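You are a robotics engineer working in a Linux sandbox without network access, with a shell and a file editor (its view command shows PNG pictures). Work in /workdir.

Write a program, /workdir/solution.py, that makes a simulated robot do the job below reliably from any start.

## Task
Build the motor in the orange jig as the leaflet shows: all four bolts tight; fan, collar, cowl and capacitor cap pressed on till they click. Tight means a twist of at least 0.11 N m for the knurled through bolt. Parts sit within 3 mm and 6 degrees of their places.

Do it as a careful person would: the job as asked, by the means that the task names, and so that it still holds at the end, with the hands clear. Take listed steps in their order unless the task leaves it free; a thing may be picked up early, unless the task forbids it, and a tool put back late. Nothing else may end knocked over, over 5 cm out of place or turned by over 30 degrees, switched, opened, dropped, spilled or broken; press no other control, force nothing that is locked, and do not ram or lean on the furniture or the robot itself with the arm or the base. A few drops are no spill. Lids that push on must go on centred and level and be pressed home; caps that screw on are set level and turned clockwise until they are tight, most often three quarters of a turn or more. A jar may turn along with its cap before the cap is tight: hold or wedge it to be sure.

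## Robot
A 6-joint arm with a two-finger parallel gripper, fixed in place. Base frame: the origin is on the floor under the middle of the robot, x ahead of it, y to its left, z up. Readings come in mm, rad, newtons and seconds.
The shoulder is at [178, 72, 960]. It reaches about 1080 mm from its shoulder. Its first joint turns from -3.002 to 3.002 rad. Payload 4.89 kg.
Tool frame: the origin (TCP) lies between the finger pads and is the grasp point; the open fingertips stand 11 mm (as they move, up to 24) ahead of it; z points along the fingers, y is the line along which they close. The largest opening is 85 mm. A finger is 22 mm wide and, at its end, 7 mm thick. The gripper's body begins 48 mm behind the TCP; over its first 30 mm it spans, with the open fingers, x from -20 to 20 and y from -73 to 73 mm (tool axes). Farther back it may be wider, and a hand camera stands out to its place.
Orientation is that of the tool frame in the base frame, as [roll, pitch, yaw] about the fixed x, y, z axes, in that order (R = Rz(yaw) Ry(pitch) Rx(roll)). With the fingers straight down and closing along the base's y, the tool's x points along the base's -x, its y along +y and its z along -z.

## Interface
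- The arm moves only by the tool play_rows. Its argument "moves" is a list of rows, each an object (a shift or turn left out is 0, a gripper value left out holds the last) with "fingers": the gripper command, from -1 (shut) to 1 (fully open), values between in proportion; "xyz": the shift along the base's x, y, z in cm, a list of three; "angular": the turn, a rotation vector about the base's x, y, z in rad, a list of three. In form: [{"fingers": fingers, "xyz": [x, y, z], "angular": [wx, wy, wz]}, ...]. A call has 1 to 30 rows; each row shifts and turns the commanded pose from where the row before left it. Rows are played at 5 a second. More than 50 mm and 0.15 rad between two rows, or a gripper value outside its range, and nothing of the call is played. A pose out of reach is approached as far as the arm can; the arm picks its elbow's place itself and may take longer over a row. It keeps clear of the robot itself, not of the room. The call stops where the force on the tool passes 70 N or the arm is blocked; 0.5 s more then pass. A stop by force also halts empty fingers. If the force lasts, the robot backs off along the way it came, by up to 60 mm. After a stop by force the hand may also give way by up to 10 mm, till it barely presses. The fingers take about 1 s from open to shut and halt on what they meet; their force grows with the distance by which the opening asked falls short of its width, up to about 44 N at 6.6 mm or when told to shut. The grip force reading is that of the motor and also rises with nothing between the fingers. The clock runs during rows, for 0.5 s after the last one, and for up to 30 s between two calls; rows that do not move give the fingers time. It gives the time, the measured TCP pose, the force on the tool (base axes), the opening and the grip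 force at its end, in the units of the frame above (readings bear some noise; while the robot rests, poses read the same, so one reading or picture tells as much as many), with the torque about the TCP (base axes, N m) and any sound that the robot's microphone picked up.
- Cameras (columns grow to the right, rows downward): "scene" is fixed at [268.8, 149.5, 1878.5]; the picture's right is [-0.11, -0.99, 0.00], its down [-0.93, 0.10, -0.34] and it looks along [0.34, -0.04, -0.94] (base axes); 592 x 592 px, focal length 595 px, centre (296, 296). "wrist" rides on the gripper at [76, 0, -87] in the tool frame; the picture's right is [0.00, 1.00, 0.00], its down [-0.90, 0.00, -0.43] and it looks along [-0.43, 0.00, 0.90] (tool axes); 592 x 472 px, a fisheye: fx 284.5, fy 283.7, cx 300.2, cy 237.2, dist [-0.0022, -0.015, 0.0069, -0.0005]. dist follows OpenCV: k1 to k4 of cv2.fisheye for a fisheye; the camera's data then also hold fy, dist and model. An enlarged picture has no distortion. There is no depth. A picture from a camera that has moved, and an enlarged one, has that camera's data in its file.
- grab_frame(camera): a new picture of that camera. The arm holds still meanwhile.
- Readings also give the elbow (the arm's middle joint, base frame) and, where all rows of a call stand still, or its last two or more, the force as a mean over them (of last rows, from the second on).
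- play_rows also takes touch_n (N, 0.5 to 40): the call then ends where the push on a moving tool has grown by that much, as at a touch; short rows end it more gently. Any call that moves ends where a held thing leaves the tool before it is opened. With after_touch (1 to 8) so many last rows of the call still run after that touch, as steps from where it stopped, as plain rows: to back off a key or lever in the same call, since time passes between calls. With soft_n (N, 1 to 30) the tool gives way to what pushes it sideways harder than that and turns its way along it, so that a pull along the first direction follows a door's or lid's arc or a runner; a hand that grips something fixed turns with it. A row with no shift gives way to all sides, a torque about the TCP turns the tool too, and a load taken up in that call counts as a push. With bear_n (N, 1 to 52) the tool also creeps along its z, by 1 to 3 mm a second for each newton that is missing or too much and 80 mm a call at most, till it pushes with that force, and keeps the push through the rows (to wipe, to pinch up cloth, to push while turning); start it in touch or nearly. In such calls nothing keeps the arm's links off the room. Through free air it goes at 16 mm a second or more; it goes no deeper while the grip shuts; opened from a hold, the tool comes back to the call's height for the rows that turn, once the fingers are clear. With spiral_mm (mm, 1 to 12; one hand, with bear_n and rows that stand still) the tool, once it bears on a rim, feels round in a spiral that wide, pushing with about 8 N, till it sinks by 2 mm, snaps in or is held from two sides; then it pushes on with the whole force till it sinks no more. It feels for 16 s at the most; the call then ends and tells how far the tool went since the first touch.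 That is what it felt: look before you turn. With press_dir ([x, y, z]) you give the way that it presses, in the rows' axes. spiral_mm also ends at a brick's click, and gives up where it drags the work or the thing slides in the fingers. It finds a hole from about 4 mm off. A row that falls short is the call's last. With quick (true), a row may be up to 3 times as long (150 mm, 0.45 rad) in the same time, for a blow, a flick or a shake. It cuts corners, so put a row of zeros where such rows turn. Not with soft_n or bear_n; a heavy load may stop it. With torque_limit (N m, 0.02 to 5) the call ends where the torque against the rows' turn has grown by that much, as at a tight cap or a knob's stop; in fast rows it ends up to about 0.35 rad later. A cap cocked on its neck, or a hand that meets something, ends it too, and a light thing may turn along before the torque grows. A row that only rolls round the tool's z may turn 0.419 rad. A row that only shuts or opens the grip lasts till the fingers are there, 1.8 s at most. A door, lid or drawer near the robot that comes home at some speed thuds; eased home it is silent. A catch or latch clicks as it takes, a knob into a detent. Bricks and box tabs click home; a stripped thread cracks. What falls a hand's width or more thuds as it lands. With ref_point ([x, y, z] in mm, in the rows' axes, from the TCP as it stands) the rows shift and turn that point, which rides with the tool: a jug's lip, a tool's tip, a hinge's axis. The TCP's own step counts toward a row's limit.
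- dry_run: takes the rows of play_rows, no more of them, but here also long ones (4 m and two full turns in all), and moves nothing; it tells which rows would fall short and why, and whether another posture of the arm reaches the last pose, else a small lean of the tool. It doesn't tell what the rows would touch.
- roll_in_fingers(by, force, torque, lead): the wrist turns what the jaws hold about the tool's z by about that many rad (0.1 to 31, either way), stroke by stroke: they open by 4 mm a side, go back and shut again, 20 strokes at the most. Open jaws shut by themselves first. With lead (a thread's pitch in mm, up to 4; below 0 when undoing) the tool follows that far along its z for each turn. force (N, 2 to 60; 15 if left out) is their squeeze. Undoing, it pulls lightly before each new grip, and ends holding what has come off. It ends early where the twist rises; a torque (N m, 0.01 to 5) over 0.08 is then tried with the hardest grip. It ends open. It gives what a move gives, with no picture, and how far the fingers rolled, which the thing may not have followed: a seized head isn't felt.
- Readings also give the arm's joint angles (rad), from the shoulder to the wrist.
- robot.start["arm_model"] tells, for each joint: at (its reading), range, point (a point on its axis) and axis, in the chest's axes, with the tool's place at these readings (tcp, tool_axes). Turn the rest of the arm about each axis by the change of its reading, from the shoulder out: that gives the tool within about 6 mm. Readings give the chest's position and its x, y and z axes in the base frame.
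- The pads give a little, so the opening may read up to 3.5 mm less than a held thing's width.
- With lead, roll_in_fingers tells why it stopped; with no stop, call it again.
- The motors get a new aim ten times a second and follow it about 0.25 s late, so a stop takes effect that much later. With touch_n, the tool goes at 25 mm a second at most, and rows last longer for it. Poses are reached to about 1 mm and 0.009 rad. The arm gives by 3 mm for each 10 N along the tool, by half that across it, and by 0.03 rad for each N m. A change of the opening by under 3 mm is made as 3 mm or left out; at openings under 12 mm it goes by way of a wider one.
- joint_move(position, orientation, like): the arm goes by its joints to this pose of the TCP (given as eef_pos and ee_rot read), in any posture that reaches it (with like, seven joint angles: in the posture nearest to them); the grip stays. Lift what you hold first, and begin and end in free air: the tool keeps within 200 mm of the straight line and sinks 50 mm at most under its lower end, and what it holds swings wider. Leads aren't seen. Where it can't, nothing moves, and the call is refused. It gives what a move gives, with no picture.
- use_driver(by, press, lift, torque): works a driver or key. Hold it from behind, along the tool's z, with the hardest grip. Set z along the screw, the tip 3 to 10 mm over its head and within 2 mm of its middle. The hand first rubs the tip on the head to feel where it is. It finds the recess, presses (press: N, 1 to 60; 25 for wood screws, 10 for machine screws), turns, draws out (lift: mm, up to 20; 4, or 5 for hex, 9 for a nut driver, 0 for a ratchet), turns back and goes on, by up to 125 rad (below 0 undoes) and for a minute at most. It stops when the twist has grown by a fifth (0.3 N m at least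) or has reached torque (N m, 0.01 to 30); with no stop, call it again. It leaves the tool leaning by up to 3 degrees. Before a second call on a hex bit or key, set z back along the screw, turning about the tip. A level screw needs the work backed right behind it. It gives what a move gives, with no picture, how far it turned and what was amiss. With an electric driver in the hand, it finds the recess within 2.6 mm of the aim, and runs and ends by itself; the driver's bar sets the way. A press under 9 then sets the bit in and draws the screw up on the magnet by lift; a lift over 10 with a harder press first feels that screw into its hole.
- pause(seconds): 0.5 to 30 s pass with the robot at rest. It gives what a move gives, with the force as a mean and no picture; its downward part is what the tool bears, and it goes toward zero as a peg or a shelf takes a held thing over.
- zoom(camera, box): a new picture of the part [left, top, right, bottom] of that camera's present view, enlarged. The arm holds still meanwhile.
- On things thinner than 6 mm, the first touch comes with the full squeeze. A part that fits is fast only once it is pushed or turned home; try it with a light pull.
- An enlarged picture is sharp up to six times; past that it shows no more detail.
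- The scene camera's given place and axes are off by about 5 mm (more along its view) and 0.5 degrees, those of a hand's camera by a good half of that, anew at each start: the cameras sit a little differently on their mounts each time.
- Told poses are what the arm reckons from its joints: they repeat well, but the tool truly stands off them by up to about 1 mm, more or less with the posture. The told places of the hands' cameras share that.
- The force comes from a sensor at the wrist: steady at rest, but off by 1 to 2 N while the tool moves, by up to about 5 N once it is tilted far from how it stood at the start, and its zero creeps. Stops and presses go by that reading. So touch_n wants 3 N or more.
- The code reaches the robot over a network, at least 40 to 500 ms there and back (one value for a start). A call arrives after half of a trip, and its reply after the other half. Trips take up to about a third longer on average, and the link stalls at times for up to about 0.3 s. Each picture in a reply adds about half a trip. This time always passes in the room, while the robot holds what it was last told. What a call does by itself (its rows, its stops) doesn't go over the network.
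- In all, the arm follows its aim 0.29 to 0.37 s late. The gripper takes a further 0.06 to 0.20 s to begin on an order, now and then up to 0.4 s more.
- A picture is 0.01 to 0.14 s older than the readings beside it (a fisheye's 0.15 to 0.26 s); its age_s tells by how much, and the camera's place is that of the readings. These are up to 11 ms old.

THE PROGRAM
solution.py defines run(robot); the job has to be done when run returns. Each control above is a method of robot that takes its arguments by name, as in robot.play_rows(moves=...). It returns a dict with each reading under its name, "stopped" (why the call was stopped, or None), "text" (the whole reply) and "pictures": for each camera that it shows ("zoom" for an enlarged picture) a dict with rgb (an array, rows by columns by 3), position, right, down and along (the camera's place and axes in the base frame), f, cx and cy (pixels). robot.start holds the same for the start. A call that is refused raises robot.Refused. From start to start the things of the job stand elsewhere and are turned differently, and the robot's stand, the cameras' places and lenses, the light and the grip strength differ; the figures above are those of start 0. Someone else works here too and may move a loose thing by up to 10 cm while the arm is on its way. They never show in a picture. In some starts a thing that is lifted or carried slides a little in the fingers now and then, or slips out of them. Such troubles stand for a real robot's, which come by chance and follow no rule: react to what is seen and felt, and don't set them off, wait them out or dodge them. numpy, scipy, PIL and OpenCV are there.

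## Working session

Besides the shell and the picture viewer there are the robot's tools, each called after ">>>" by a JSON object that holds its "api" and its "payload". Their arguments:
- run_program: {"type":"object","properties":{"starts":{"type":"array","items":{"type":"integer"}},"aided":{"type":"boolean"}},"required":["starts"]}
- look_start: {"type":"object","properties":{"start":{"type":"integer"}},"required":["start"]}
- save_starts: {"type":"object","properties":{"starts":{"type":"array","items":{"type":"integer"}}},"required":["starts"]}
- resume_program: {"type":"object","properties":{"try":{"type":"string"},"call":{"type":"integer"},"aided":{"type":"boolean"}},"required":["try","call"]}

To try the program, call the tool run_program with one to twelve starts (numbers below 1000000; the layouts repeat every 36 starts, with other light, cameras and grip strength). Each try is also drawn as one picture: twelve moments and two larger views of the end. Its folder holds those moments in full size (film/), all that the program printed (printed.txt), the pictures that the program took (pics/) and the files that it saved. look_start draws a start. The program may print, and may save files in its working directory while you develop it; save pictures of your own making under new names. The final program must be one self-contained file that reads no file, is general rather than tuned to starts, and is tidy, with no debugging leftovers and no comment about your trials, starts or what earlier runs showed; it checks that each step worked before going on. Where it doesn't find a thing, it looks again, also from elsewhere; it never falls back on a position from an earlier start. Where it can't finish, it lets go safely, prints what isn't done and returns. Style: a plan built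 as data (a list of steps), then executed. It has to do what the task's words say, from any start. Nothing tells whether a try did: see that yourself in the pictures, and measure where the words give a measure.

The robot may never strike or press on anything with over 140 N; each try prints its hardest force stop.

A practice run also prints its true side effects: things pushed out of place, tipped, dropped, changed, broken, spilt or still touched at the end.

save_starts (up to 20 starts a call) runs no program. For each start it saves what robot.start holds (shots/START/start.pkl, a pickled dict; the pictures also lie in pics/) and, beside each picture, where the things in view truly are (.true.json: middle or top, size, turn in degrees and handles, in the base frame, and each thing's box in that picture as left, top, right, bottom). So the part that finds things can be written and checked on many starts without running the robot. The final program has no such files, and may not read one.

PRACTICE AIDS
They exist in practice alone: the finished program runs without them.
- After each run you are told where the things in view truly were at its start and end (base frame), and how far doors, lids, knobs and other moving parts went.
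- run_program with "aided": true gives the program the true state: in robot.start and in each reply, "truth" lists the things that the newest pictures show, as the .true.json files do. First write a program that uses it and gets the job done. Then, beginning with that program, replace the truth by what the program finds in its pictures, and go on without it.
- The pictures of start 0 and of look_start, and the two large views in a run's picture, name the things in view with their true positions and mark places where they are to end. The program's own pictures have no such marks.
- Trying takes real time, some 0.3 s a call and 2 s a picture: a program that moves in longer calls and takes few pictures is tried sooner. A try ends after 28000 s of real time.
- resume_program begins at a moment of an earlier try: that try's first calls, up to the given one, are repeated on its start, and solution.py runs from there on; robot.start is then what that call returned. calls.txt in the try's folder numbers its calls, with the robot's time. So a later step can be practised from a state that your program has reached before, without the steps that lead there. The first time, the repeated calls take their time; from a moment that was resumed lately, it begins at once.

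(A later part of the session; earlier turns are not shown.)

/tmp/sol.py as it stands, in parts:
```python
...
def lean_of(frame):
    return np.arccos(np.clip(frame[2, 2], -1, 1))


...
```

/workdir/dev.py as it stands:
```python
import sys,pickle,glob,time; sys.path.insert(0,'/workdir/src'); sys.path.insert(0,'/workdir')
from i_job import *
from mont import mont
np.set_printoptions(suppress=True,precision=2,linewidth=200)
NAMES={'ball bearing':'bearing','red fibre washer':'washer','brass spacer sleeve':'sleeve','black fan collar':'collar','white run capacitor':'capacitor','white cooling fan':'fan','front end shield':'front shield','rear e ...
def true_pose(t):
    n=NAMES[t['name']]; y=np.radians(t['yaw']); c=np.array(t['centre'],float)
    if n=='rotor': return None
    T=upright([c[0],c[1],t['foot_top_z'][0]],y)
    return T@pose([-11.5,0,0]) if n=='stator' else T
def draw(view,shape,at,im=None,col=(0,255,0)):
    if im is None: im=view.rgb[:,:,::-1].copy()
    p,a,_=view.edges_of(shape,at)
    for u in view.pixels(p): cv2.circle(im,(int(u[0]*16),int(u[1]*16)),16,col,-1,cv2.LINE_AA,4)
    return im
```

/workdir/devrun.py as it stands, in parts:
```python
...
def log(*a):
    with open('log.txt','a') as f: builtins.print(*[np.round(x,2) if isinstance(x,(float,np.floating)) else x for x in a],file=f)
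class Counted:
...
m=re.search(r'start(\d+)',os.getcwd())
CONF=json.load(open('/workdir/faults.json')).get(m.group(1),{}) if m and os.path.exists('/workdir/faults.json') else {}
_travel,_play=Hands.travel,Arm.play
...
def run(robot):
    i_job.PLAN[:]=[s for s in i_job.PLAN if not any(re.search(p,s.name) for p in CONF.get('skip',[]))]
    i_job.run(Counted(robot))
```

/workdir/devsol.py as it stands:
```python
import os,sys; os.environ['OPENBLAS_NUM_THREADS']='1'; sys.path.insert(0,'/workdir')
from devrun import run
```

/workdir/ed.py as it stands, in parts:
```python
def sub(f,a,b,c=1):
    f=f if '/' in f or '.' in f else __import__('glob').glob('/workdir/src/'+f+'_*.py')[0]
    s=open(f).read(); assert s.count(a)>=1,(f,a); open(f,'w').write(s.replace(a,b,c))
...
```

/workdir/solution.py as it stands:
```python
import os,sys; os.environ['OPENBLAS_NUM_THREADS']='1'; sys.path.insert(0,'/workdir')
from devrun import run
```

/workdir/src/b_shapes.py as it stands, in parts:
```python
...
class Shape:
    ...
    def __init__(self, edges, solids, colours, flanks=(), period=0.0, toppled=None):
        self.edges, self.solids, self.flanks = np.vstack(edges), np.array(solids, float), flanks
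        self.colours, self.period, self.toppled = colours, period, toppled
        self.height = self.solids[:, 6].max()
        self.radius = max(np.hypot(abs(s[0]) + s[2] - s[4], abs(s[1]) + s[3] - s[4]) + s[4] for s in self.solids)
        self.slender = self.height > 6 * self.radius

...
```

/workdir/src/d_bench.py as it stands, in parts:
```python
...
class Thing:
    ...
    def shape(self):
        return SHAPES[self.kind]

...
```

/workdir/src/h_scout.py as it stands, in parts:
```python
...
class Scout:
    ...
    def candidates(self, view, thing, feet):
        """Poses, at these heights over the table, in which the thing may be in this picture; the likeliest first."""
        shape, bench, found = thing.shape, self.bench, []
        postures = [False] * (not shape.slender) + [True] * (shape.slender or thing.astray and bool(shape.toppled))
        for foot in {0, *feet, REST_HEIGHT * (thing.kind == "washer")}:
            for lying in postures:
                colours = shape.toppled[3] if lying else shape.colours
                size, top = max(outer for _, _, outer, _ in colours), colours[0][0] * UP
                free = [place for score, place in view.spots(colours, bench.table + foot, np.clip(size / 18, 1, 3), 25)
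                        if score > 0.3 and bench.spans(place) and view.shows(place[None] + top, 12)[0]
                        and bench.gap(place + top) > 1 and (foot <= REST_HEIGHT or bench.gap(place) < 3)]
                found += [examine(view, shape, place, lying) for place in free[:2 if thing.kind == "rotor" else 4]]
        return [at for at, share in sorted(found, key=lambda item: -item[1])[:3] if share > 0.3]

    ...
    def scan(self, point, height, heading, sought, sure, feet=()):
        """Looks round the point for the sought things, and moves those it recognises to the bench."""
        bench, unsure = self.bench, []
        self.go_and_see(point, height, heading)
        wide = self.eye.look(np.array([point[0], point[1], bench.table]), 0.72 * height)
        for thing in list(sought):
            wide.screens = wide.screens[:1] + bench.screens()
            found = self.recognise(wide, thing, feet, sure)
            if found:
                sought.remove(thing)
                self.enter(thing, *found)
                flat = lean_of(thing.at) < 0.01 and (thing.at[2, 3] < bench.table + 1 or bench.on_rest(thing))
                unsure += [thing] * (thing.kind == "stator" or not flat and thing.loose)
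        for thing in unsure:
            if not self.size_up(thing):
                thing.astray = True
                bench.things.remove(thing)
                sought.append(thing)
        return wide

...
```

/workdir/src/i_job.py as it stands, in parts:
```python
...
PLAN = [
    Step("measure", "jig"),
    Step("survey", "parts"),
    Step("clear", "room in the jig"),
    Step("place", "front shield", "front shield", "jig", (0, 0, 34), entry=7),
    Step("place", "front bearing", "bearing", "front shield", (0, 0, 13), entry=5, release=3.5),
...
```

```bash
cd /workdir && cat src/c_vision.py src/d_bench.py
```

```text
from b_shapes import *  # dev

# ---------------------------------------------------------------- pictures


def ramp(value, low, high):
    return np.clip((value - low) / (high - low), 0, 1)


def sample(image, pixels):
    """The image's values between pixels; zero outside it."""
    flat = pixels.reshape(-1, 2).astype(np.float32)
    grid = np.pad(flat, ((0, -len(flat) % 512), (0, 0))).reshape(-1, 512, 2)
    values = cv2.remap(image, grid, None, cv2.INTER_LINEAR).reshape(grid.size // 2, -1)[:len(flat)]
    return values.reshape(pixels.shape[:-1] + image.shape[2:])


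def told_pose(picture):
    u, _, vt = np.linalg.svd(np.array([picture["right"], picture["down"], picture["along"]]).T)
    return pose(picture["position"], u @ vt)


def screened(screens, points, eye):
    """Whether any of the screens, each a pose and its solids, stands between each point and the eye."""
    blocked = np.zeros(len(points), bool)
    for frame, solids in screens:
        blocked |= hidden(solids, apply(inverse(frame), points), apply(inverse(frame), eye))
    return blocked


class View:
    """A pinhole picture from a camera at this pose. `screens` are the things that may be in the way."""

    def __init__(self, picture, camera, screens=()):
        self.camera, self.screens = camera, list(screens)
        self.f, self.centre = picture["f"], np.array([picture["cx"], picture["cy"]]) - 0.5
        self.rgb = picture["rgb"]
        self.tones = np.sqrt(self.rgb.astype(np.float32) / 255 + 0.02)
        self.smooth = cv2.GaussianBlur(self.tones, (0, 0), 0.8)
        self.cache = {}

    @property
    def eye(self):
        return self.camera[:3, 3]

    def pixels(self, points):
        seen = (points - self.eye) @ self.camera[:3, :3]
        return seen[..., :2] / np.maximum(seen[..., 2:], 1.0) * self.f + self.centre

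    def on_level(self, pixels, z):
        rays = np.concatenate([(pixels - self.centre) / self.f, np.ones(pixels.shape[:-1] + (1,))], -1)
        rays = rays @ self.camera[:3, :3].T
        return self.eye + rays * ((z - self.eye[2]) / np.minimum(rays[..., 2], -0.05))[..., None]

    def grain(self, point):
        """The size of a pixel at this point."""
        return max((point - self.eye) @ self.camera[:3, 2], 1.0) / self.f

    def shows(self, points, border=3):
        pixels = self.pixels(points)
        seen = ((pixels > border) & (pixels < np.array(self.rgb.shape[1::-1]) - 1 - border)).all(-1)
        return seen & ~screened(self.screens, points, self.eye)

    def directions(self, blur):
        """Per pixel, the doubled direction of the edge there, of length up to 1."""
        if blur not in self.cache:
            image = cv2.GaussianBlur(self.tones, (0, 0), blur)
            gx, gy = (cv2.Sobel(image, cv2.CV_32F, *d) * (blur + 0.5) / 8 for d in ((1, 0), (0, 1)))
            xx, yy, xy = (gx * gx).sum(2), (gy * gy).sum(2), (gx * gy).sum(2)
            power = xx + yy + 1e-9
            weight = 1 / (power + 0.035 * np.sqrt(power))
            self.cache[blur] = np.dstack([(xx - yy) * weight, 2 * xy * weight])
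        return self.cache[blur]

    def colour(self, name):
        """How far each pixel has this colour, judged against the brown of the table."""
        if "grey" not in self.cache:
            log = np.log(self.rgb.astype(np.float32) + 8)
            tone = np.dstack([log.mean(2), log[..., 0] - log[..., 1], log[..., 1] - log[..., 2]])
            some = tone[::6, ::6].reshape(-1, 3)
            brown = some[(some[:, 1] > 0.1) & (some[:, 1] < 0.48) & (some[:, 2] > 0.08) & (some[:, 2] < 0.42)]
            light, red, yellow = np.moveaxis(tone - np.median(brown if len(brown) > 100 else some, 0), 2, 0)
            teal = ramp(red, -0.36, -0.5)
            grey = ramp(red, -0.08, -0.16) * ramp(yellow, 0.04, -0.04) * (1 - teal)
            dark = ramp(light, -0.25, -0.65)
            self.cache.update(
                grey=grey, teal=teal, dark=dark, pale=grey * ramp(light, 0.0, 0.2),
                black=np.maximum(grey * ramp(light, 0.3, 0.05), ramp(light, -0.5, -0.8)),
                red=ramp(red, 0.15, 0.35) * ramp(yellow, 0.16, 0.04),
                orange=ramp(red, 0.1, 0.22) * ramp(yellow, 0.06, 0.16),
                wood=ramp(yellow, 0.04, 0.1) * ramp(red, 0.16, 0.08) * ramp(light, -0.1, 0.1),
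                brass=ramp(yellow, 0.08, 0.25) * ramp(red, 0.3, 0.18))
        return 1 - self.cache[name[4:]] if name.startswith("not ") else self.cache[name]

    def spots(self, colours, foot, cell, count):
        """The likeliest places, at this level, for the middle of these rings of colour: (score, place)."""
        size = np.array(self.rgb.shape[1::-1]) - 1
        middle = self.on_level(size / 2, foot)
        half = int(min(np.abs(self.on_level(size * np.array([[0, 0], [0, 1], [1, 0], [1, 1]]), foot) - middle).max(), 250 * (1 + cell / 2)) / cell)
        corner, scores = middle - [half * cell, half * cell, 0], 1.0
        lens = np.array([[self.f, 0, self.centre[0]], [0, self.f, self.centre[1]], [0, 0, 1]]) @ self.camera[:3, :3].T
        for z, inner, outer, name in colours:
            warp = lens @ np.c_[[cell, 0, 0], [0, cell, 0], corner + z * UP - self.eye]
            plan = cv2.warpPerspective(self.colour(name), warp, (2 * half, 2 * half),
                                       flags=cv2.INTER_LINEAR | cv2.WARP_INVERSE_MAP)
            marks = cell * np.arange(-int(outer / cell) - 1, int(outer / cell) + 2)
            radius = np.hypot(*np.meshgrid(marks, marks))
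            weights = ramp(radius, inner - cell / 2, inner + cell / 2) * ramp(radius, outer + cell / 2, outer - cell / 2)
            scores = scores * cv2.filter2D(plan, -1, weights / weights.sum())
        rows, columns = np.nonzero((scores == cv2.dilate(scores, np.ones((15, 15)))) & (scores > 0.08))
        return [(scores[rows[k], columns[k]], corner + cell * np.array([columns[k], rows[k], 0]))
                for k in np.argsort(-scores[rows, columns])[:count]]

    def edges_of(self, shape, at):
        """The shape's edge points that this picture shows, with their directions (base frame)."""
        edges = shape.outline(apply(inverse(at), self.eye))
        points, along = apply(at, edges[:, :3]), edges[:, 3:] @ at[:3, :3].T
        seen = self.shows(points)
        return points[seen], along[seen], seen.mean() if len(seen) else 0.0

    def across(self, points, along):
        step = unit(self.pixels(points + 0.05 * along) - self.pixels(points))
        return np.stack([step[..., 1], -step[..., 0]], -1)

    def match(self, points, along, shifts, blur):
        """How well these edges agree with the picture, for each shift."""
        nx, ny = self.across(points, along).T
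        found = sample(self.directions(blur), self.pixels(points + shifts[:, None]))
        return (found[..., 0] * (nx * nx - ny * ny) + found[..., 1] * 2 * nx * ny).mean(1)

    def nearest_edges(self, points, along, reach):
        """Where the picture has an edge within so many pixels across each point, and whether it is a clear one."""
        start, normal = self.pixels(points), self.across(points, along)
        steps = np.arange(-reach - 1, reach + 1.01, 0.5)
        profile = sample(self.smooth, start[:, None] + steps[:, None] * normal[:, None])
        slope, steps = np.linalg.norm(profile[:, 2:] - profile[:, :-2], axis=-1), steps[1:-1]
        peak = (slope[:, 1:-1] >= slope[:, :-2]) & (slope[:, 1:-1] >= slope[:, 2:])
        best = (peak * np.sqrt(slope[:, 1:-1]) * np.exp(-(steps[1:-1] / reach) ** 2)).argmax(1) + 1
        k = np.arange(len(best))
        before, top, after = slope[k, best - 1], slope[k, best], slope[k, best + 1]
        offset = steps[best] + np.clip(0.25 * (before - after) / np.minimum(before - 2 * top + after, -1e-6), -0.5, 0.5)
        return start + offset[:, None] * normal, normal, peak[k, best - 1] & (top > 0.008)


def grid(span, step, axes=np.eye(3)[:2]):
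    """Shifts along these axes, up to the span on each."""
    marks = [np.arange(-np.ceil(s / step), np.ceil(s / step) + 1) * step for s in np.broadcast_to(span, len(axes))]
    return np.stack(np.meshgrid(*marks), -1).reshape(-1, len(axes)) @ axes


def search(views, shape, guesses, span, axes=np.eye(3)[:2], keep=1):
    """The best of these poses, shifted by up to the span so that the shape's edges match the pictures."""
    grains = np.array([view.grain(apply(guesses[0], [0, 0, shape.height / 2])) for view in views])
    pixels = np.max(span) / grains.min()
    blur = float(np.round(2 * np.clip(pixels / 10, 1, 4) if len(axes) < 3 else np.clip(pixels / 1.8, 2, 16)) / 2)
    shifts, found = grid(span, 1.2 * blur * grains.min(), axes), []
    for guess in guesses:
        scores = np.zeros(len(shifts))
        for view in views:
            points, along, shown = view.edges_of(shape, guess)
            if len(points) > 8:
                some = slice(None, None, 1 + int(min(blur / 2, len(points) / 70)))
                scores += view.match(points[some], along[some], shifts, blur) * min(1.0, shown / 0.5)
        found.append((scores.max(), shifted(guess, shifts[scores.argmax()] * (scores.max() > 0))))
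    best = [at for _, at in sorted(found, key=lambda item: -item[0])[:keep]]
    return [search(views, shape, [at], 1.5 * blur * grains.min(), axes)[0] for at in best] if blur > 1.5 else best


def nudged(start, change, pivot=np.zeros(3), axes=np.eye(3)):
    """The pose shifted by change[:3] and turned by change[3:] about the pivot, both along these axes."""
    spin = turn(axes @ change[3:])
    return pose(pivot + axes @ change[:3] + spin @ (start[:3, 3] - pivot), spin @ start[:3, :3])


def fit(views, shape, start, spread, axes=np.eye(3), reaches=(4, 3, 2)):
    """Draws the shape's edges onto those in the pictures. `spread` tells how far the start may be off (shifts
    and turns along the axes). Returns the pose and the share of the edges that were found where they should be."""
    spread, change = np.array(spread, float), np.zeros(6)
    pivot, at, share = apply(start, [0, 0, shape.edges[:, 2].mean()]), start, 0.0
    for reach in reaches:
        found, count, shown = [], 0, 0.0
        for view in views:
            points, along, part = view.edges_of(shape, at)
            if len(points) > 8:
                pixels, normal, clear = view.nearest_edges(points, along, reach)
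                found.append((view, apply(inverse(at), points[clear]), pixels[clear], normal[clear]))
                count, shown = count + len(points), max(shown, part)
        if sum(len(item[1]) for item in found) < 8:
            return start, 0.0

        def misses(change):
            trial = nudged(start, change, pivot, axes)
            return np.concatenate([((v.pixels(apply(trial, p)) - u) * n).sum(1) for v, p, u, n in found])

        change = settle(misses, change, spread, 0.2 * reach, 120 * len(found))
        at = nudged(start, change, pivot, axes)
        share = (np.abs(misses(change)) < 0.8).sum() / count * min(1.0, shown / 0.5)
    return at, share


def settle(misses, change, spread, tolerance, trust):
    """Least squares that pay little heed to misses beyond the tolerance."""
    steps = np.diag(np.tile([1e-2] * 3 + [1e-4] * 3, len(change) // 6))
    for _ in range(4):
        miss = misses(change)
        slopes = np.stack([(misses(change + step) - miss) / step.sum() for step in steps], 1)
        weight = trust / len(miss) / (1 + (miss / tolerance) ** 2)
        change = change - np.linalg.solve(slopes.T @ (weight[:, None] * slopes) + np.diag(spread ** -2),
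                                          slopes.T @ (weight * miss) + change / spread ** 2)
    return change


def calibrate(views, shape, start):
    """The error of the camera's mount, and the shape's pose, from several views of a thing that stands still."""
    spread, change = np.array([4, 4, 6, 0.01, 0.01, 0.01, 20, 20, 20, 0.001, 0.001, 0.1]), np.zeros(12)
    guesses, believed = [], [view.camera for view in views]
    for view in views:
        depths = [shifted(start, step * unit(view.eye - start[:3, 3])) for step in range(-15, 16, 3)]
        guesses.append(fit([view], shape, search([view], shape, depths, 8)[0], (5, 5, 5, 0.005, 0.005, 0.05))[0])
    for reach in (2, 3, 2):
        found = []
        for view, guess in zip(views, guesses):
            points, along, _ = view.edges_of(shape, guess)
            pixels, normal, clear = view.nearest_edges(points, along, reach)
            found.append((view, apply(inverse(guess), points[clear]), pixels[clear], normal[clear]))

        def misses(change):
            at = nudged(start, change[6:], start[:3, 3])
            for view, camera in zip(views, believed):
                view.camera = camera @ nudged(np.eye(4), change[:6])
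            return np.concatenate([((v.pixels(apply(at, p)) - u) * n).sum(1) for v, p, u, n in found])

        for tolerance in (10, 2, 0.7):
            change = settle(misses, change, spread, tolerance, 30 * len(views))
        share = (np.abs(misses(change)) < 1).mean()
        guesses = [nudged(start, change[6:], start[:3, 3])] * len(views)
    return nudged(np.eye(4), change[:6]), guesses[0], share
from c_vision import *  # dev

# ---------------------------------------------------------------- the bench and the room on it

LYING = 0.8
REST_HEIGHT, BOLT_SOCKET, ROTOR_SOCKET, RACK_FLOOR = 14.0, 36.0, 48.0, 4.0


class Thing:
    """loose: a part that is yet to be fitted; astray: not surely at `at`; socket: how deep it stands in a hole;
    turned: how far it has been screwed in."""

    def __init__(self, kind, at, loose=True, socket=0.0):
        self.kind, self.at, self.loose, self.socket = kind, at, loose, socket
        self.astray, self.turned = False, 0.0

    @property
    def shape(self):
        return SHAPES[self.kind]

    @property
    def middle(self):
        return apply(self.at, [0, 0, self.shape.height / 2])

    @property
    def lying(self):
        return lean_of(self.at) > LYING


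def hand_balls(opening, tip):
    """Balls (x, y, z, radius in the tool frame) that cover the gripper and its camera."""
    half = opening / 2
    outline = np.array([(13, -49, 18), (half, tip - 38, 18), (half, tip - 37, 11), (half, tip, 11), (half + 7, tip, 11),
                        (half + 14, tip - 6, 11), (half + 14, tip - 28, 11), (half + 31, tip - 42, 14),
                        (half + 31, tip - 56, 14), (63 + opening / 10, -63 - opening / 4, 14)])
    finger = np.vstack([np.linspace(a, b, int(np.linalg.norm((b - a)[:2]) / 5) + 1, endpoint=False)
                        for a, b in zip(outline, outline[1:])])
    balls = [(across * wide, side * y, z, 0) for y, z, wide in finger for side in (-1, 1) for across in (-1, 0, 1)]
    balls += [(0, y, z, 20) for y in (-36, -18, 0, 18, 36) for z in (-69, -90)]
    balls += [(x, y, -98, 16) for x in (-36, 58, 83) for y in (-24, -8, 8, 24)]
    return np.array(balls + [(0, 0, z, 42) for z in range(-125, -230, -25)] + [(0, 0, -WRIST_BACK, 70)], float)


def finger_solids(opening):
    """What hides things from the hand's camera (tool frame)."""
    tip = tip_ahead(opening)
    return [block(-110, -49, 21, 40)] + [solid for side in (-1, 1) for solid in (
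        block(tip - 38, tip + 0.5, 12, 4.5, (0, side * (opening / 2 + 3.5))),
        block(tip - 45, tip - 3, 12, 8, (0, side * (opening / 2 + 8))),
        block(tip - 60, tip - 35, 15, 16, (0, side * (opening / 2 + 16))))]


def carried(balls, frames):
    """These balls at each of the frames."""
    frames = np.asarray(frames)
    centres = balls[:, :3] @ np.swapaxes(frames[:, :3, :3], 1, 2) + frames[:, None, :3, 3]
    return np.concatenate([centres, np.broadcast_to(balls[:, 3:], centres.shape[:2] + (1,))], -1)


class Bench:
    """What is known to stand on the table. The jig's pose, with x away from the robot, is the table's frame."""

    def __init__(self, jig):
        self.frame, self.table, self.things = jig, jig[2, 3], [Thing("jig", jig, loose=False)]

    def add(self, *details):
        self.things.append(Thing(*details))
        return self.things[-1]

    def all(self, kind):
        return [thing for thing in self.things if thing.kind == kind]

    def one(self, kind):
        return self.all(kind)[0]

    def others(self, *left_out):
        return [thing for thing in self.things if thing not in left_out]

    def screens(self, *left_out):
        return [(thing.at, thing.shape.solids) for thing in self.others(*left_out) if not thing.astray]

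    def spans(self, points, margin=0.0):
        """Whether the points lie over the part of the table that is worked on."""
        x, y, _ = np.moveaxis(apply(inverse(self.frame), points), -1, 0)
        return (x > margin - 250) & (x < 380 - margin) & (np.abs(y) < 600 - margin)

    @staticmethod
    def room(balls, things, enough):
        """For each set of balls, the least gap to these things."""
        gaps = np.full(balls.shape[:-1], float(enough))
        for thing in things:
            local, radii = apply(inverse(thing.at), balls[..., :3]), balls[..., 3]
            near = ((np.hypot(local[..., 0], local[..., 1]) < thing.shape.radius + radii + enough)
                    & (local[..., 2] < thing.shape.height + radii + enough))
            if near.any():
                gaps[near] = np.minimum(gaps[near], distance_to(thing.shape.solids, local[near]) - radii[near])
        return gaps.min(-1)

    def gap(self, point):
        return self.room(np.r_[point, 0][None], self.things, 50)

    def on_rest(self, thing):
        return any(np.linalg.norm(apply(rest.at, REST_HEIGHT * UP) - thing.middle) < 6 for rest in self.all("rest"))

    def ledges(self, point):
        """The heights over the table of the broad tops round this point."""
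        return sorted({round(thing.at[2, 3] - self.table + solid[6]) for thing in self.things
                       for solid in thing.shape.solids if solid[2:4].min() > 17 and thing.kind != "leaflet"
                       and not thing.lying and np.linalg.norm((thing.middle - point)[:2]) < thing.shape.radius + 40})

    def open_spots(self, thing, shoulder):
        """Roomy places on the table, near the thing and within easy reach."""
        spots = apply(self.frame, grid((180, 450), 30))
        spots = spots[self.spans(spots, 85) & (np.abs(np.linalg.norm((spots - shoulder)[:, :2], axis=1) - 600) < 170)]
        room = self.room(np.c_[spots, np.zeros(len(spots))][:, None], self.others(thing), 130)
        distance = np.linalg.norm(spots - thing.middle, axis=1)
        return spots[np.argsort(np.abs(distance - 150) - 6 * room)[:3]]

    def headroom(self, balls):
        return (balls[..., 2] - balls[..., 3]).min(-1) - self.table


# ---------------------------------------------------------------- grasps

# Over a part's end: the width gripped, and how high above its foot the fingertips come.
END_GRIPS = {"front shield": (40, 9.8), "bearing": (30, 3), "stator": (84, 35), "rotor": (7.8, 133),
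             "sleeve": (16, 8), "washer": (24, -2.5), "rear shield": (40, 10), "bolt": (14.8, 82),
             "fan": (20, 12.5), "collar": (17, 2), "cowl": (36, 40), "capacitor": (25, 37), "cap": (27, 3)}
# Across a part that lies: the width, the place along its axis, and how far the fingers pass the axis.
SIDE_GRIPS = {"rotor": [(40.6, 70, 14), (40.6, 68, 8), (9.6, 102, 9), (9.6, 36, 9)], "capacitor": [(25, 41, 10.5)],
              "bolt": [(14.8, 87, 5.5)], "sleeve": [(16, 12, 6)]}
HEADROOM = 1.2


class Grasp:
    """A way to hold a part: `hand` is the tool's pose in the part's frame. The tool comes from the part's upper
    end, turned by the azimuth and pitched away from its axis; `aside` moves the pads off the part's middle."""

    def __init__(self, azimuth, pitch, width, height, beyond=None, aside=0.0):
        axes, tip = hand_axes(0, pitch), tip_ahead(width)
        corners = np.array([[-11, 0, tip], [11, 0, tip]]) @ axes.T
        if beyond is None:
            crossing = axes @ [7 * np.clip(pitch / 0.5, -1, 1), 0, tip]
            place = [aside - crossing[0], 0, height - corners[:, 2].min()]
        else:
            side = np.sign(pitch)
            crossing = axes @ [-11 * side * np.clip(2 - abs(pitch) / (np.pi / 4), -1, 1), 0, tip]
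            place = [side * (beyond - (side * corners[:, 0]).max()), 0, height - crossing[2]]
        self.hand = upright([0, 0, 0], azimuth) @ pose(place, axes)
        self.width, self.pitch, self.aside = width, pitch, aside
        self.opening = min(width + 9, FULL_OPENING)
        self.balls = hand_balls(self.opening, tip)


def backed(tool, by):
    """The tool drawn back along its own axis."""
    return shifted(tool, -by * tool[:3, 2])


def tilt_of(tool):
    return np.arccos(np.clip(-tool[2, 2], -1, 1))
```

```bash
cd /workdir && cat src/e_finder.py src/f_eye.py src/head.txt; cat build.py; cat ed.py
```

```text
from d_bench import *  # dev

# ---------------------------------------------------------------- recognising things in pictures

FLAT, PROPPED = False, True


def on_its_side(shape, place, bearing):
    """The pose of a toppled thing whose thickest part rests on this place."""
    along, radius, slope, _ = shape.toppled
    axes = turn(bearing * UP) @ turn([0, QUARTER - slope, 0])
    return pose(place + radius * UP - along * axes[:, 2], axes)


def laid_flat(shape, at, table):
    """The pose on the bare table that is most like this one."""
    if lean_of(at) < LYING:
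        return upright(np.r_[at[:2, 3], table], yaw_of(at))
    return on_its_side(shape, np.r_[apply(at, [0, 0, shape.toppled[0]])[:2], table], np.arctan2(at[1, 2], at[0, 2]))


def freedom(shape, at, propped):
    """How far, and along which axes, a fit may move a resting thing; a propped one may lie higher and aslant."""
    rise, lean = (4, 0.1) if propped else (0.3, 0.002)
    if lean_of(at) < LYING:
        return (5, 5, rise, lean, lean, 0.1 if shape.period else 1e-4), np.eye(3)
    along = unit(at[:3, 2] * [1, 1, 0])
    return (5, 5, rise if propped else 0.03, 1e-4, lean if propped else 3e-4, 0.1), np.c_[along, np.cross(UP, along), UP]


def best_fit(views, shape, guesses, propped):
    return max((fit(views, shape, guess, *freedom(shape, guess, propped)) for guess in guesses), key=lambda item: item[1])


def examine(view, shape, place, lying):
    """The pose of such a thing about this place that best explains the picture, and how well it does."""
    if lying:
        guesses = [on_its_side(shape, place, bearing) for bearing in np.arange(0, 2 * np.pi, 6 / shape.height)]
    else:
        guesses = [upright(place, yaw) for yaw in np.arange(0, shape.period or 1e-3, 4 / shape.radius)]
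    return best_fit([view], shape, search([view], shape, guesses, 7 if lying else 3 + shape.radius / 15, keep=3), FLAT)


def rivals(shape, at):
    """This pose and those that are easily mistaken for it: end for end, or turned by quarters."""
    if lean_of(at) > LYING and shape.toppled:
        return [at, at @ pose([0, 0, 2 * shape.toppled[0]], turn([np.pi, 0, 0]))]
    return [at @ upright([0, 0, 0], k * QUARTER) for k in range(4 if shape.period > QUARTER else 1)]


def evidence(views, shape, at, share):
    """How many of the shape's edge points were found in the pictures."""
    return share * sum(len(view.edges_of(shape, at)[0]) for view in views)


def prop_up(views, shape, at, table):
    """The pose of a thing that may rest on others, and how well that explains the pictures. It may be nearer to
    the first picture's camera than `at`, and lean in the ways that this picture hardly shows."""
    lying, hull, found = lean_of(at) > LYING and bool(shape.toppled), shape.hull(), []
    middle = [0, 0, shape.toppled[0] if lying else shape.height]
    ray = unit(views[0].eye - apply(at, middle))
    ways = np.vstack([np.eye(3)[:2], 2 * ray])
    leans = grid((0.6, 0.3), 0.1, np.array([unit(np.cross(ray, at[:3, 2])), 0.45 * ray])) if lying else grid(0.4, 0.2)
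    for best in rivals(shape, at):
        for span, some in ((9, leans), (3, leans[np.linalg.norm(leans, axis=1) < 0.3] / 3)):
            guesses = [nudged(best, np.r_[0, 0, 0, lean], apply(best, middle)) for lean in some]
            guesses = [shifted(guess, ray * max(table + span - apply(guess, hull)[:, 2].min(), 0)) for guess in guesses]
            best, share = best_fit(views, shape, search(views, shape, guesses, span, ways, keep=6), PROPPED)
        found.append((best, share))
    return max(found, key=lambda item: evidence(views, shape, *item))


def jig_in(view, levels):
    """The jig's pose, with its foot between these levels, and how well that explains the picture."""
    shape, found = SHAPES["jig"], [(np.eye(4), 0.0)]
    for _, place in view.spots(shape.colours, np.mean(levels), 4, 3):
        ray = (view.eye - place) / (view.eye - place)[2]
        guesses = [upright(place + (z - place[2]) * ray, yaw)
                   for z in np.arange(*levels, 12 * view.grain(place)) for yaw in np.arange(0, QUARTER, 0.1)]
        found += [fit([view], shape, guess, (8, 8, 20, 0.002, 0.002, 0.1))
                  for guess in search([view], shape, guesses, 20, keep=3)]
    return max(found, key=lambda item: item[1])


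def leaflet_in(views, frame):
    """The pose of the leaflet behind the jig: its white margin against the table."""
    margin = np.vstack([line((3, -200, 5), (3, 200, 5), 30)]
                       + [line((6, y, 10), (45, y, 72), 10) for y in (-205, 205)])[:, :3]
    outside = np.vstack([line((-9, -200, 0), (-9, 200, 0), 30)]
                        + [line((6, y, 10), (45, y, 72), 10) for y in (-222, 222)])[:, :3]
    shifts, best = grid((120, 250), 5, frame[:3, :2].T)[:, None], (0.0, None)
    for yaw in np.arange(-0.24, 0.25, 0.03):
        guess, scores = frame @ upright([240, 0, 0], yaw), 0
        for view in views:
            white, table = (sample(view.colour(name), view.pixels(apply(guess, points) + shifts))
                            for name, points in (("pale", margin), ("not grey", outside)))
            scores = scores + (white * table).mean(1)
        if scores.max() > best[0]:
            best = scores.max(), shifted(guess, shifts[scores.argmax(), 0])
    return best[1] if best[0] > 0.3 else None
from e_finder import *  # dev

# ---------------------------------------------------------------- the hand's camera


class Eye:
    """Takes enlarged pictures with the wrist camera."""

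    def __init__(self, arm):
        self.arm = arm
        picture = arm.robot.start["pictures"]["wrist"]
        self.mount = inverse(arm.tool) @ told_pose(picture)
        self.f, self.centre = picture["f"], np.array([picture["cx"], picture["cy"]])
        self.size = np.array(picture["rgb"].shape[1::-1])

    def look(self, point, radius, screens=()):
        """A picture of what lies within the radius of this point."""
        camera = self.arm.tool @ self.mount
        x, y, z = apply(inverse(camera), point)
        middle = self.centre + self.f * np.arctan2(np.hypot(x, y), z) * unit(np.array([x, y]))
        half = np.clip(self.f * np.arctan(radius / np.linalg.norm([x, y, z])), 40, self.size[1] / 2 - 1)
        middle = np.clip(middle, half, self.size - half)
        reply = self.arm.robot.zoom(camera="wrist", box=[int(v) for v in (*(middle - half), *(middle + half))])
        fingers = (self.arm.tool, finger_solids(self.arm.opening))
        return View(reply["pictures"]["zoom"], camera, [fingers, *screens])

    def viewpoint(self, point, height, heading, slant, tilt):
        """The tool pose from which the camera, this high above the point, sees it at this heading and slant."""
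        axes = hand_axes(heading, tilt)
        camera = point + height * (UP - np.tan(slant) * level(heading))
        return pose(camera - axes @ self.mount[:3, 3], axes)
"""Builds the fan motor in the orange jig, as the leaflet shows.

The hand's camera finds every thing by its colours and measures it by fitting a model of its edges. PLAN lists the
steps; each checks its own outcome, and is tried again, with a new search for its part, if that is not right.
"""
"""Concatenates src/*.py into one self-contained file."""
import glob,re,sys
out=[open('/workdir/src/head.txt').read().rstrip('\n')]
for f in sorted(glob.glob('/workdir/src/[a-z]_*.py')):
    lines=[l for l in open(f).read().split('\n') if not l.rstrip().endswith('# dev')]
    out.append('\n'.join(lines).strip('\n'))
text=out[0]+'\n'+'\n\n\n'.join(out[1:])+'\n'
open(sys.argv[1] if len(sys.argv)>1 else '/workdir/solution.py','w').write(text)
def sub(f,a,b,c=1):
    f=f if '/' in f or '.' in f else __import__('glob').glob('/workdir/src/'+f+'_*.py')[0]
    s=open(f).read(); assert s.count(a)>=1,(f,a); open(f,'w').write(s.replace(a,b,c))
def between(f,a,b,new):
    f=f if '/' in f or '.' in f else __import__('glob').glob('/workdir/src/'+f+'_*.py')[0]
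    s=open(f).read(); i=s.index(a); j=s.index(b,i) if b else len(s); open(f,'w').write(s[:i]+new+s[j:])
```

```bash
cd /workdir && python3 - <<'E'
from ed import *
sub('b','self.slender = self.height > 6 * self.radius','self.slender = bool(self.height > 6 * self.radius)')
sub('d','return lean_of(self.at) > LYING','return bool(lean_of(self.at) > LYING)')
sub('h','''                unsure += [thing] * (thing.kind == "stator" or not flat and thing.loose)
''','''                if thing.kind == "stator" or thing.loose and not flat:
                    unsure.append(thing)
''')
sub('h','''        postures = [False] * (not shape.slender) + [True] * (shape.slender or thing.astray and bool(shape.toppled))
''','''        postures = [True] if shape.slender else [False, True] if thing.astray and shape.toppled else [False]
''')
s=open('devrun.py').read()
s=s.replace("    i_job.run(Counted(robot))\n","""    if CONF.get('until'): i_job.PLAN[:]=i_job.PLAN[:[s.name for s in i_job.PLAN].index(CONF['until'])+1]
    try: i_job.run(Counted(robot))
    except Exception as e:
        log(traceback.format_exc()); log('!! CRASH',repr(e)); builtins.print('CRASH',repr(e)[:100])
""")
open('devrun.py','w').write(s)
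import json
f=json.load(open('faults.json'))
f['49']={'until':'stator'}
json.dump(f,open('faults.json','w'))
E
cp devsol.py solution.py; df -h . | tail -1; free -m
```

```text
/dev/vda        252G  3.2G   78G   4% /
               total        used        free      shared  buff/cache   available
Mem:            3984         340        3400          13         474        3643
Swap:              0           0           0
```

>>> {"api": "run_program", "payload": {"starts": [49], "aided": true}}

```text
start 49: the program ran to its end; ended at 286 s after 145 calls; force stops 0; side effects: none; picture: runs/031_start49/film.png
truly, at the start (base frame, mm): front end shield middle [279.0, 656.0, 749.0], turned 31.0 degrees; ball bearing middle [530.0, 703.0, 744.0], turned 93.0 degrees; teal motor stator middle [367.0, 856.0, 777.0], turned 130.0 degrees; motor rotor middle [508.0, 583.0, 767.0], turned -161.0 degrees; brass spacer sleeve middle [483.0, 479.0, 749.0], turned -41.0 degrees; ball bearing middle [665.0, 656.0, 744.0], turned 155.0 degrees; red fibre washer middle [641.0, 412.0, 755.0], turned -49.0 degrees; rear end shield middle [152.0, 749.0, 750.0], turned -11.0 degrees; white run capacitor middle [432.0, 428.0, 767.0], turned 60.0 degrees; knurled through bolt middle [676.0, 540.0, 790.0], turned -45.0 degrees; knurled through bolt middle [699.0, 518.0, 790.0], turned -45.0 degrees; knurled through bolt middle [721.0, 495.0, 790.0], turned -45.0 degrees; knurled through bolt middle [744.0, 472.0, 790.0], turned -45.0 degrees; white cooling fan middle [757.0, 341.0, 751.0], turned 141.0 degrees; black fan collar middle [749.0, 561.0, 744.0], turned 162.0 degrees; teal fan cowl middle [187.0, 983.0, 769.0], turned 116.0 degrees
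truly, at the end (base frame, mm): front end shield middle [460.0, 630.0, 783.0], turned 45.0 degrees; ball bearing middle [460.0, 630.0, 791.0], turned 86.0 degrees; teal motor stator middle [468.0, 622.0, 819.0], turned -45.0 degrees; motor rotor middle [637.0, 578.0, 823.0], turned 110.0 degrees; brass spacer sleeve middle [483.0, 479.0, 749.0], turned -41.0 degrees; ball bearing middle [665.0, 656.0, 744.0], turned 155.0 degrees; red fibre washer middle [641.0, 412.0, 755.0], turned -49.0 degrees; rear end shield middle [152.0, 749.0, 750.0], turned -11.0 degrees; white run capacitor middle [432.0, 428.0, 767.0], turned 60.0 degrees; knurled through bolt middle [676.0, 540.0, 790.0], turned -45.0 degrees; knurled through bolt middle [699.0, 518.0, 790.0], turned -45.0 degrees; knurled through bolt middle [721.0, 495.0, 790.0], turned -45.0 degrees; knurled through bolt middle [744.0, 472.0, 790.0], turned -45.0 degrees; white cooling fan middle [757.0, 341.0, 751.0], turned 141.0 degrees; black fan collar middle [749.0, 561.0, 744.0], turned 162.0 degrees; teal fan cowl middle [187.0, 983.0, 769.0], turned 116.0 degrees
front bearing: the bearing is not where it was
The motor is built.
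```

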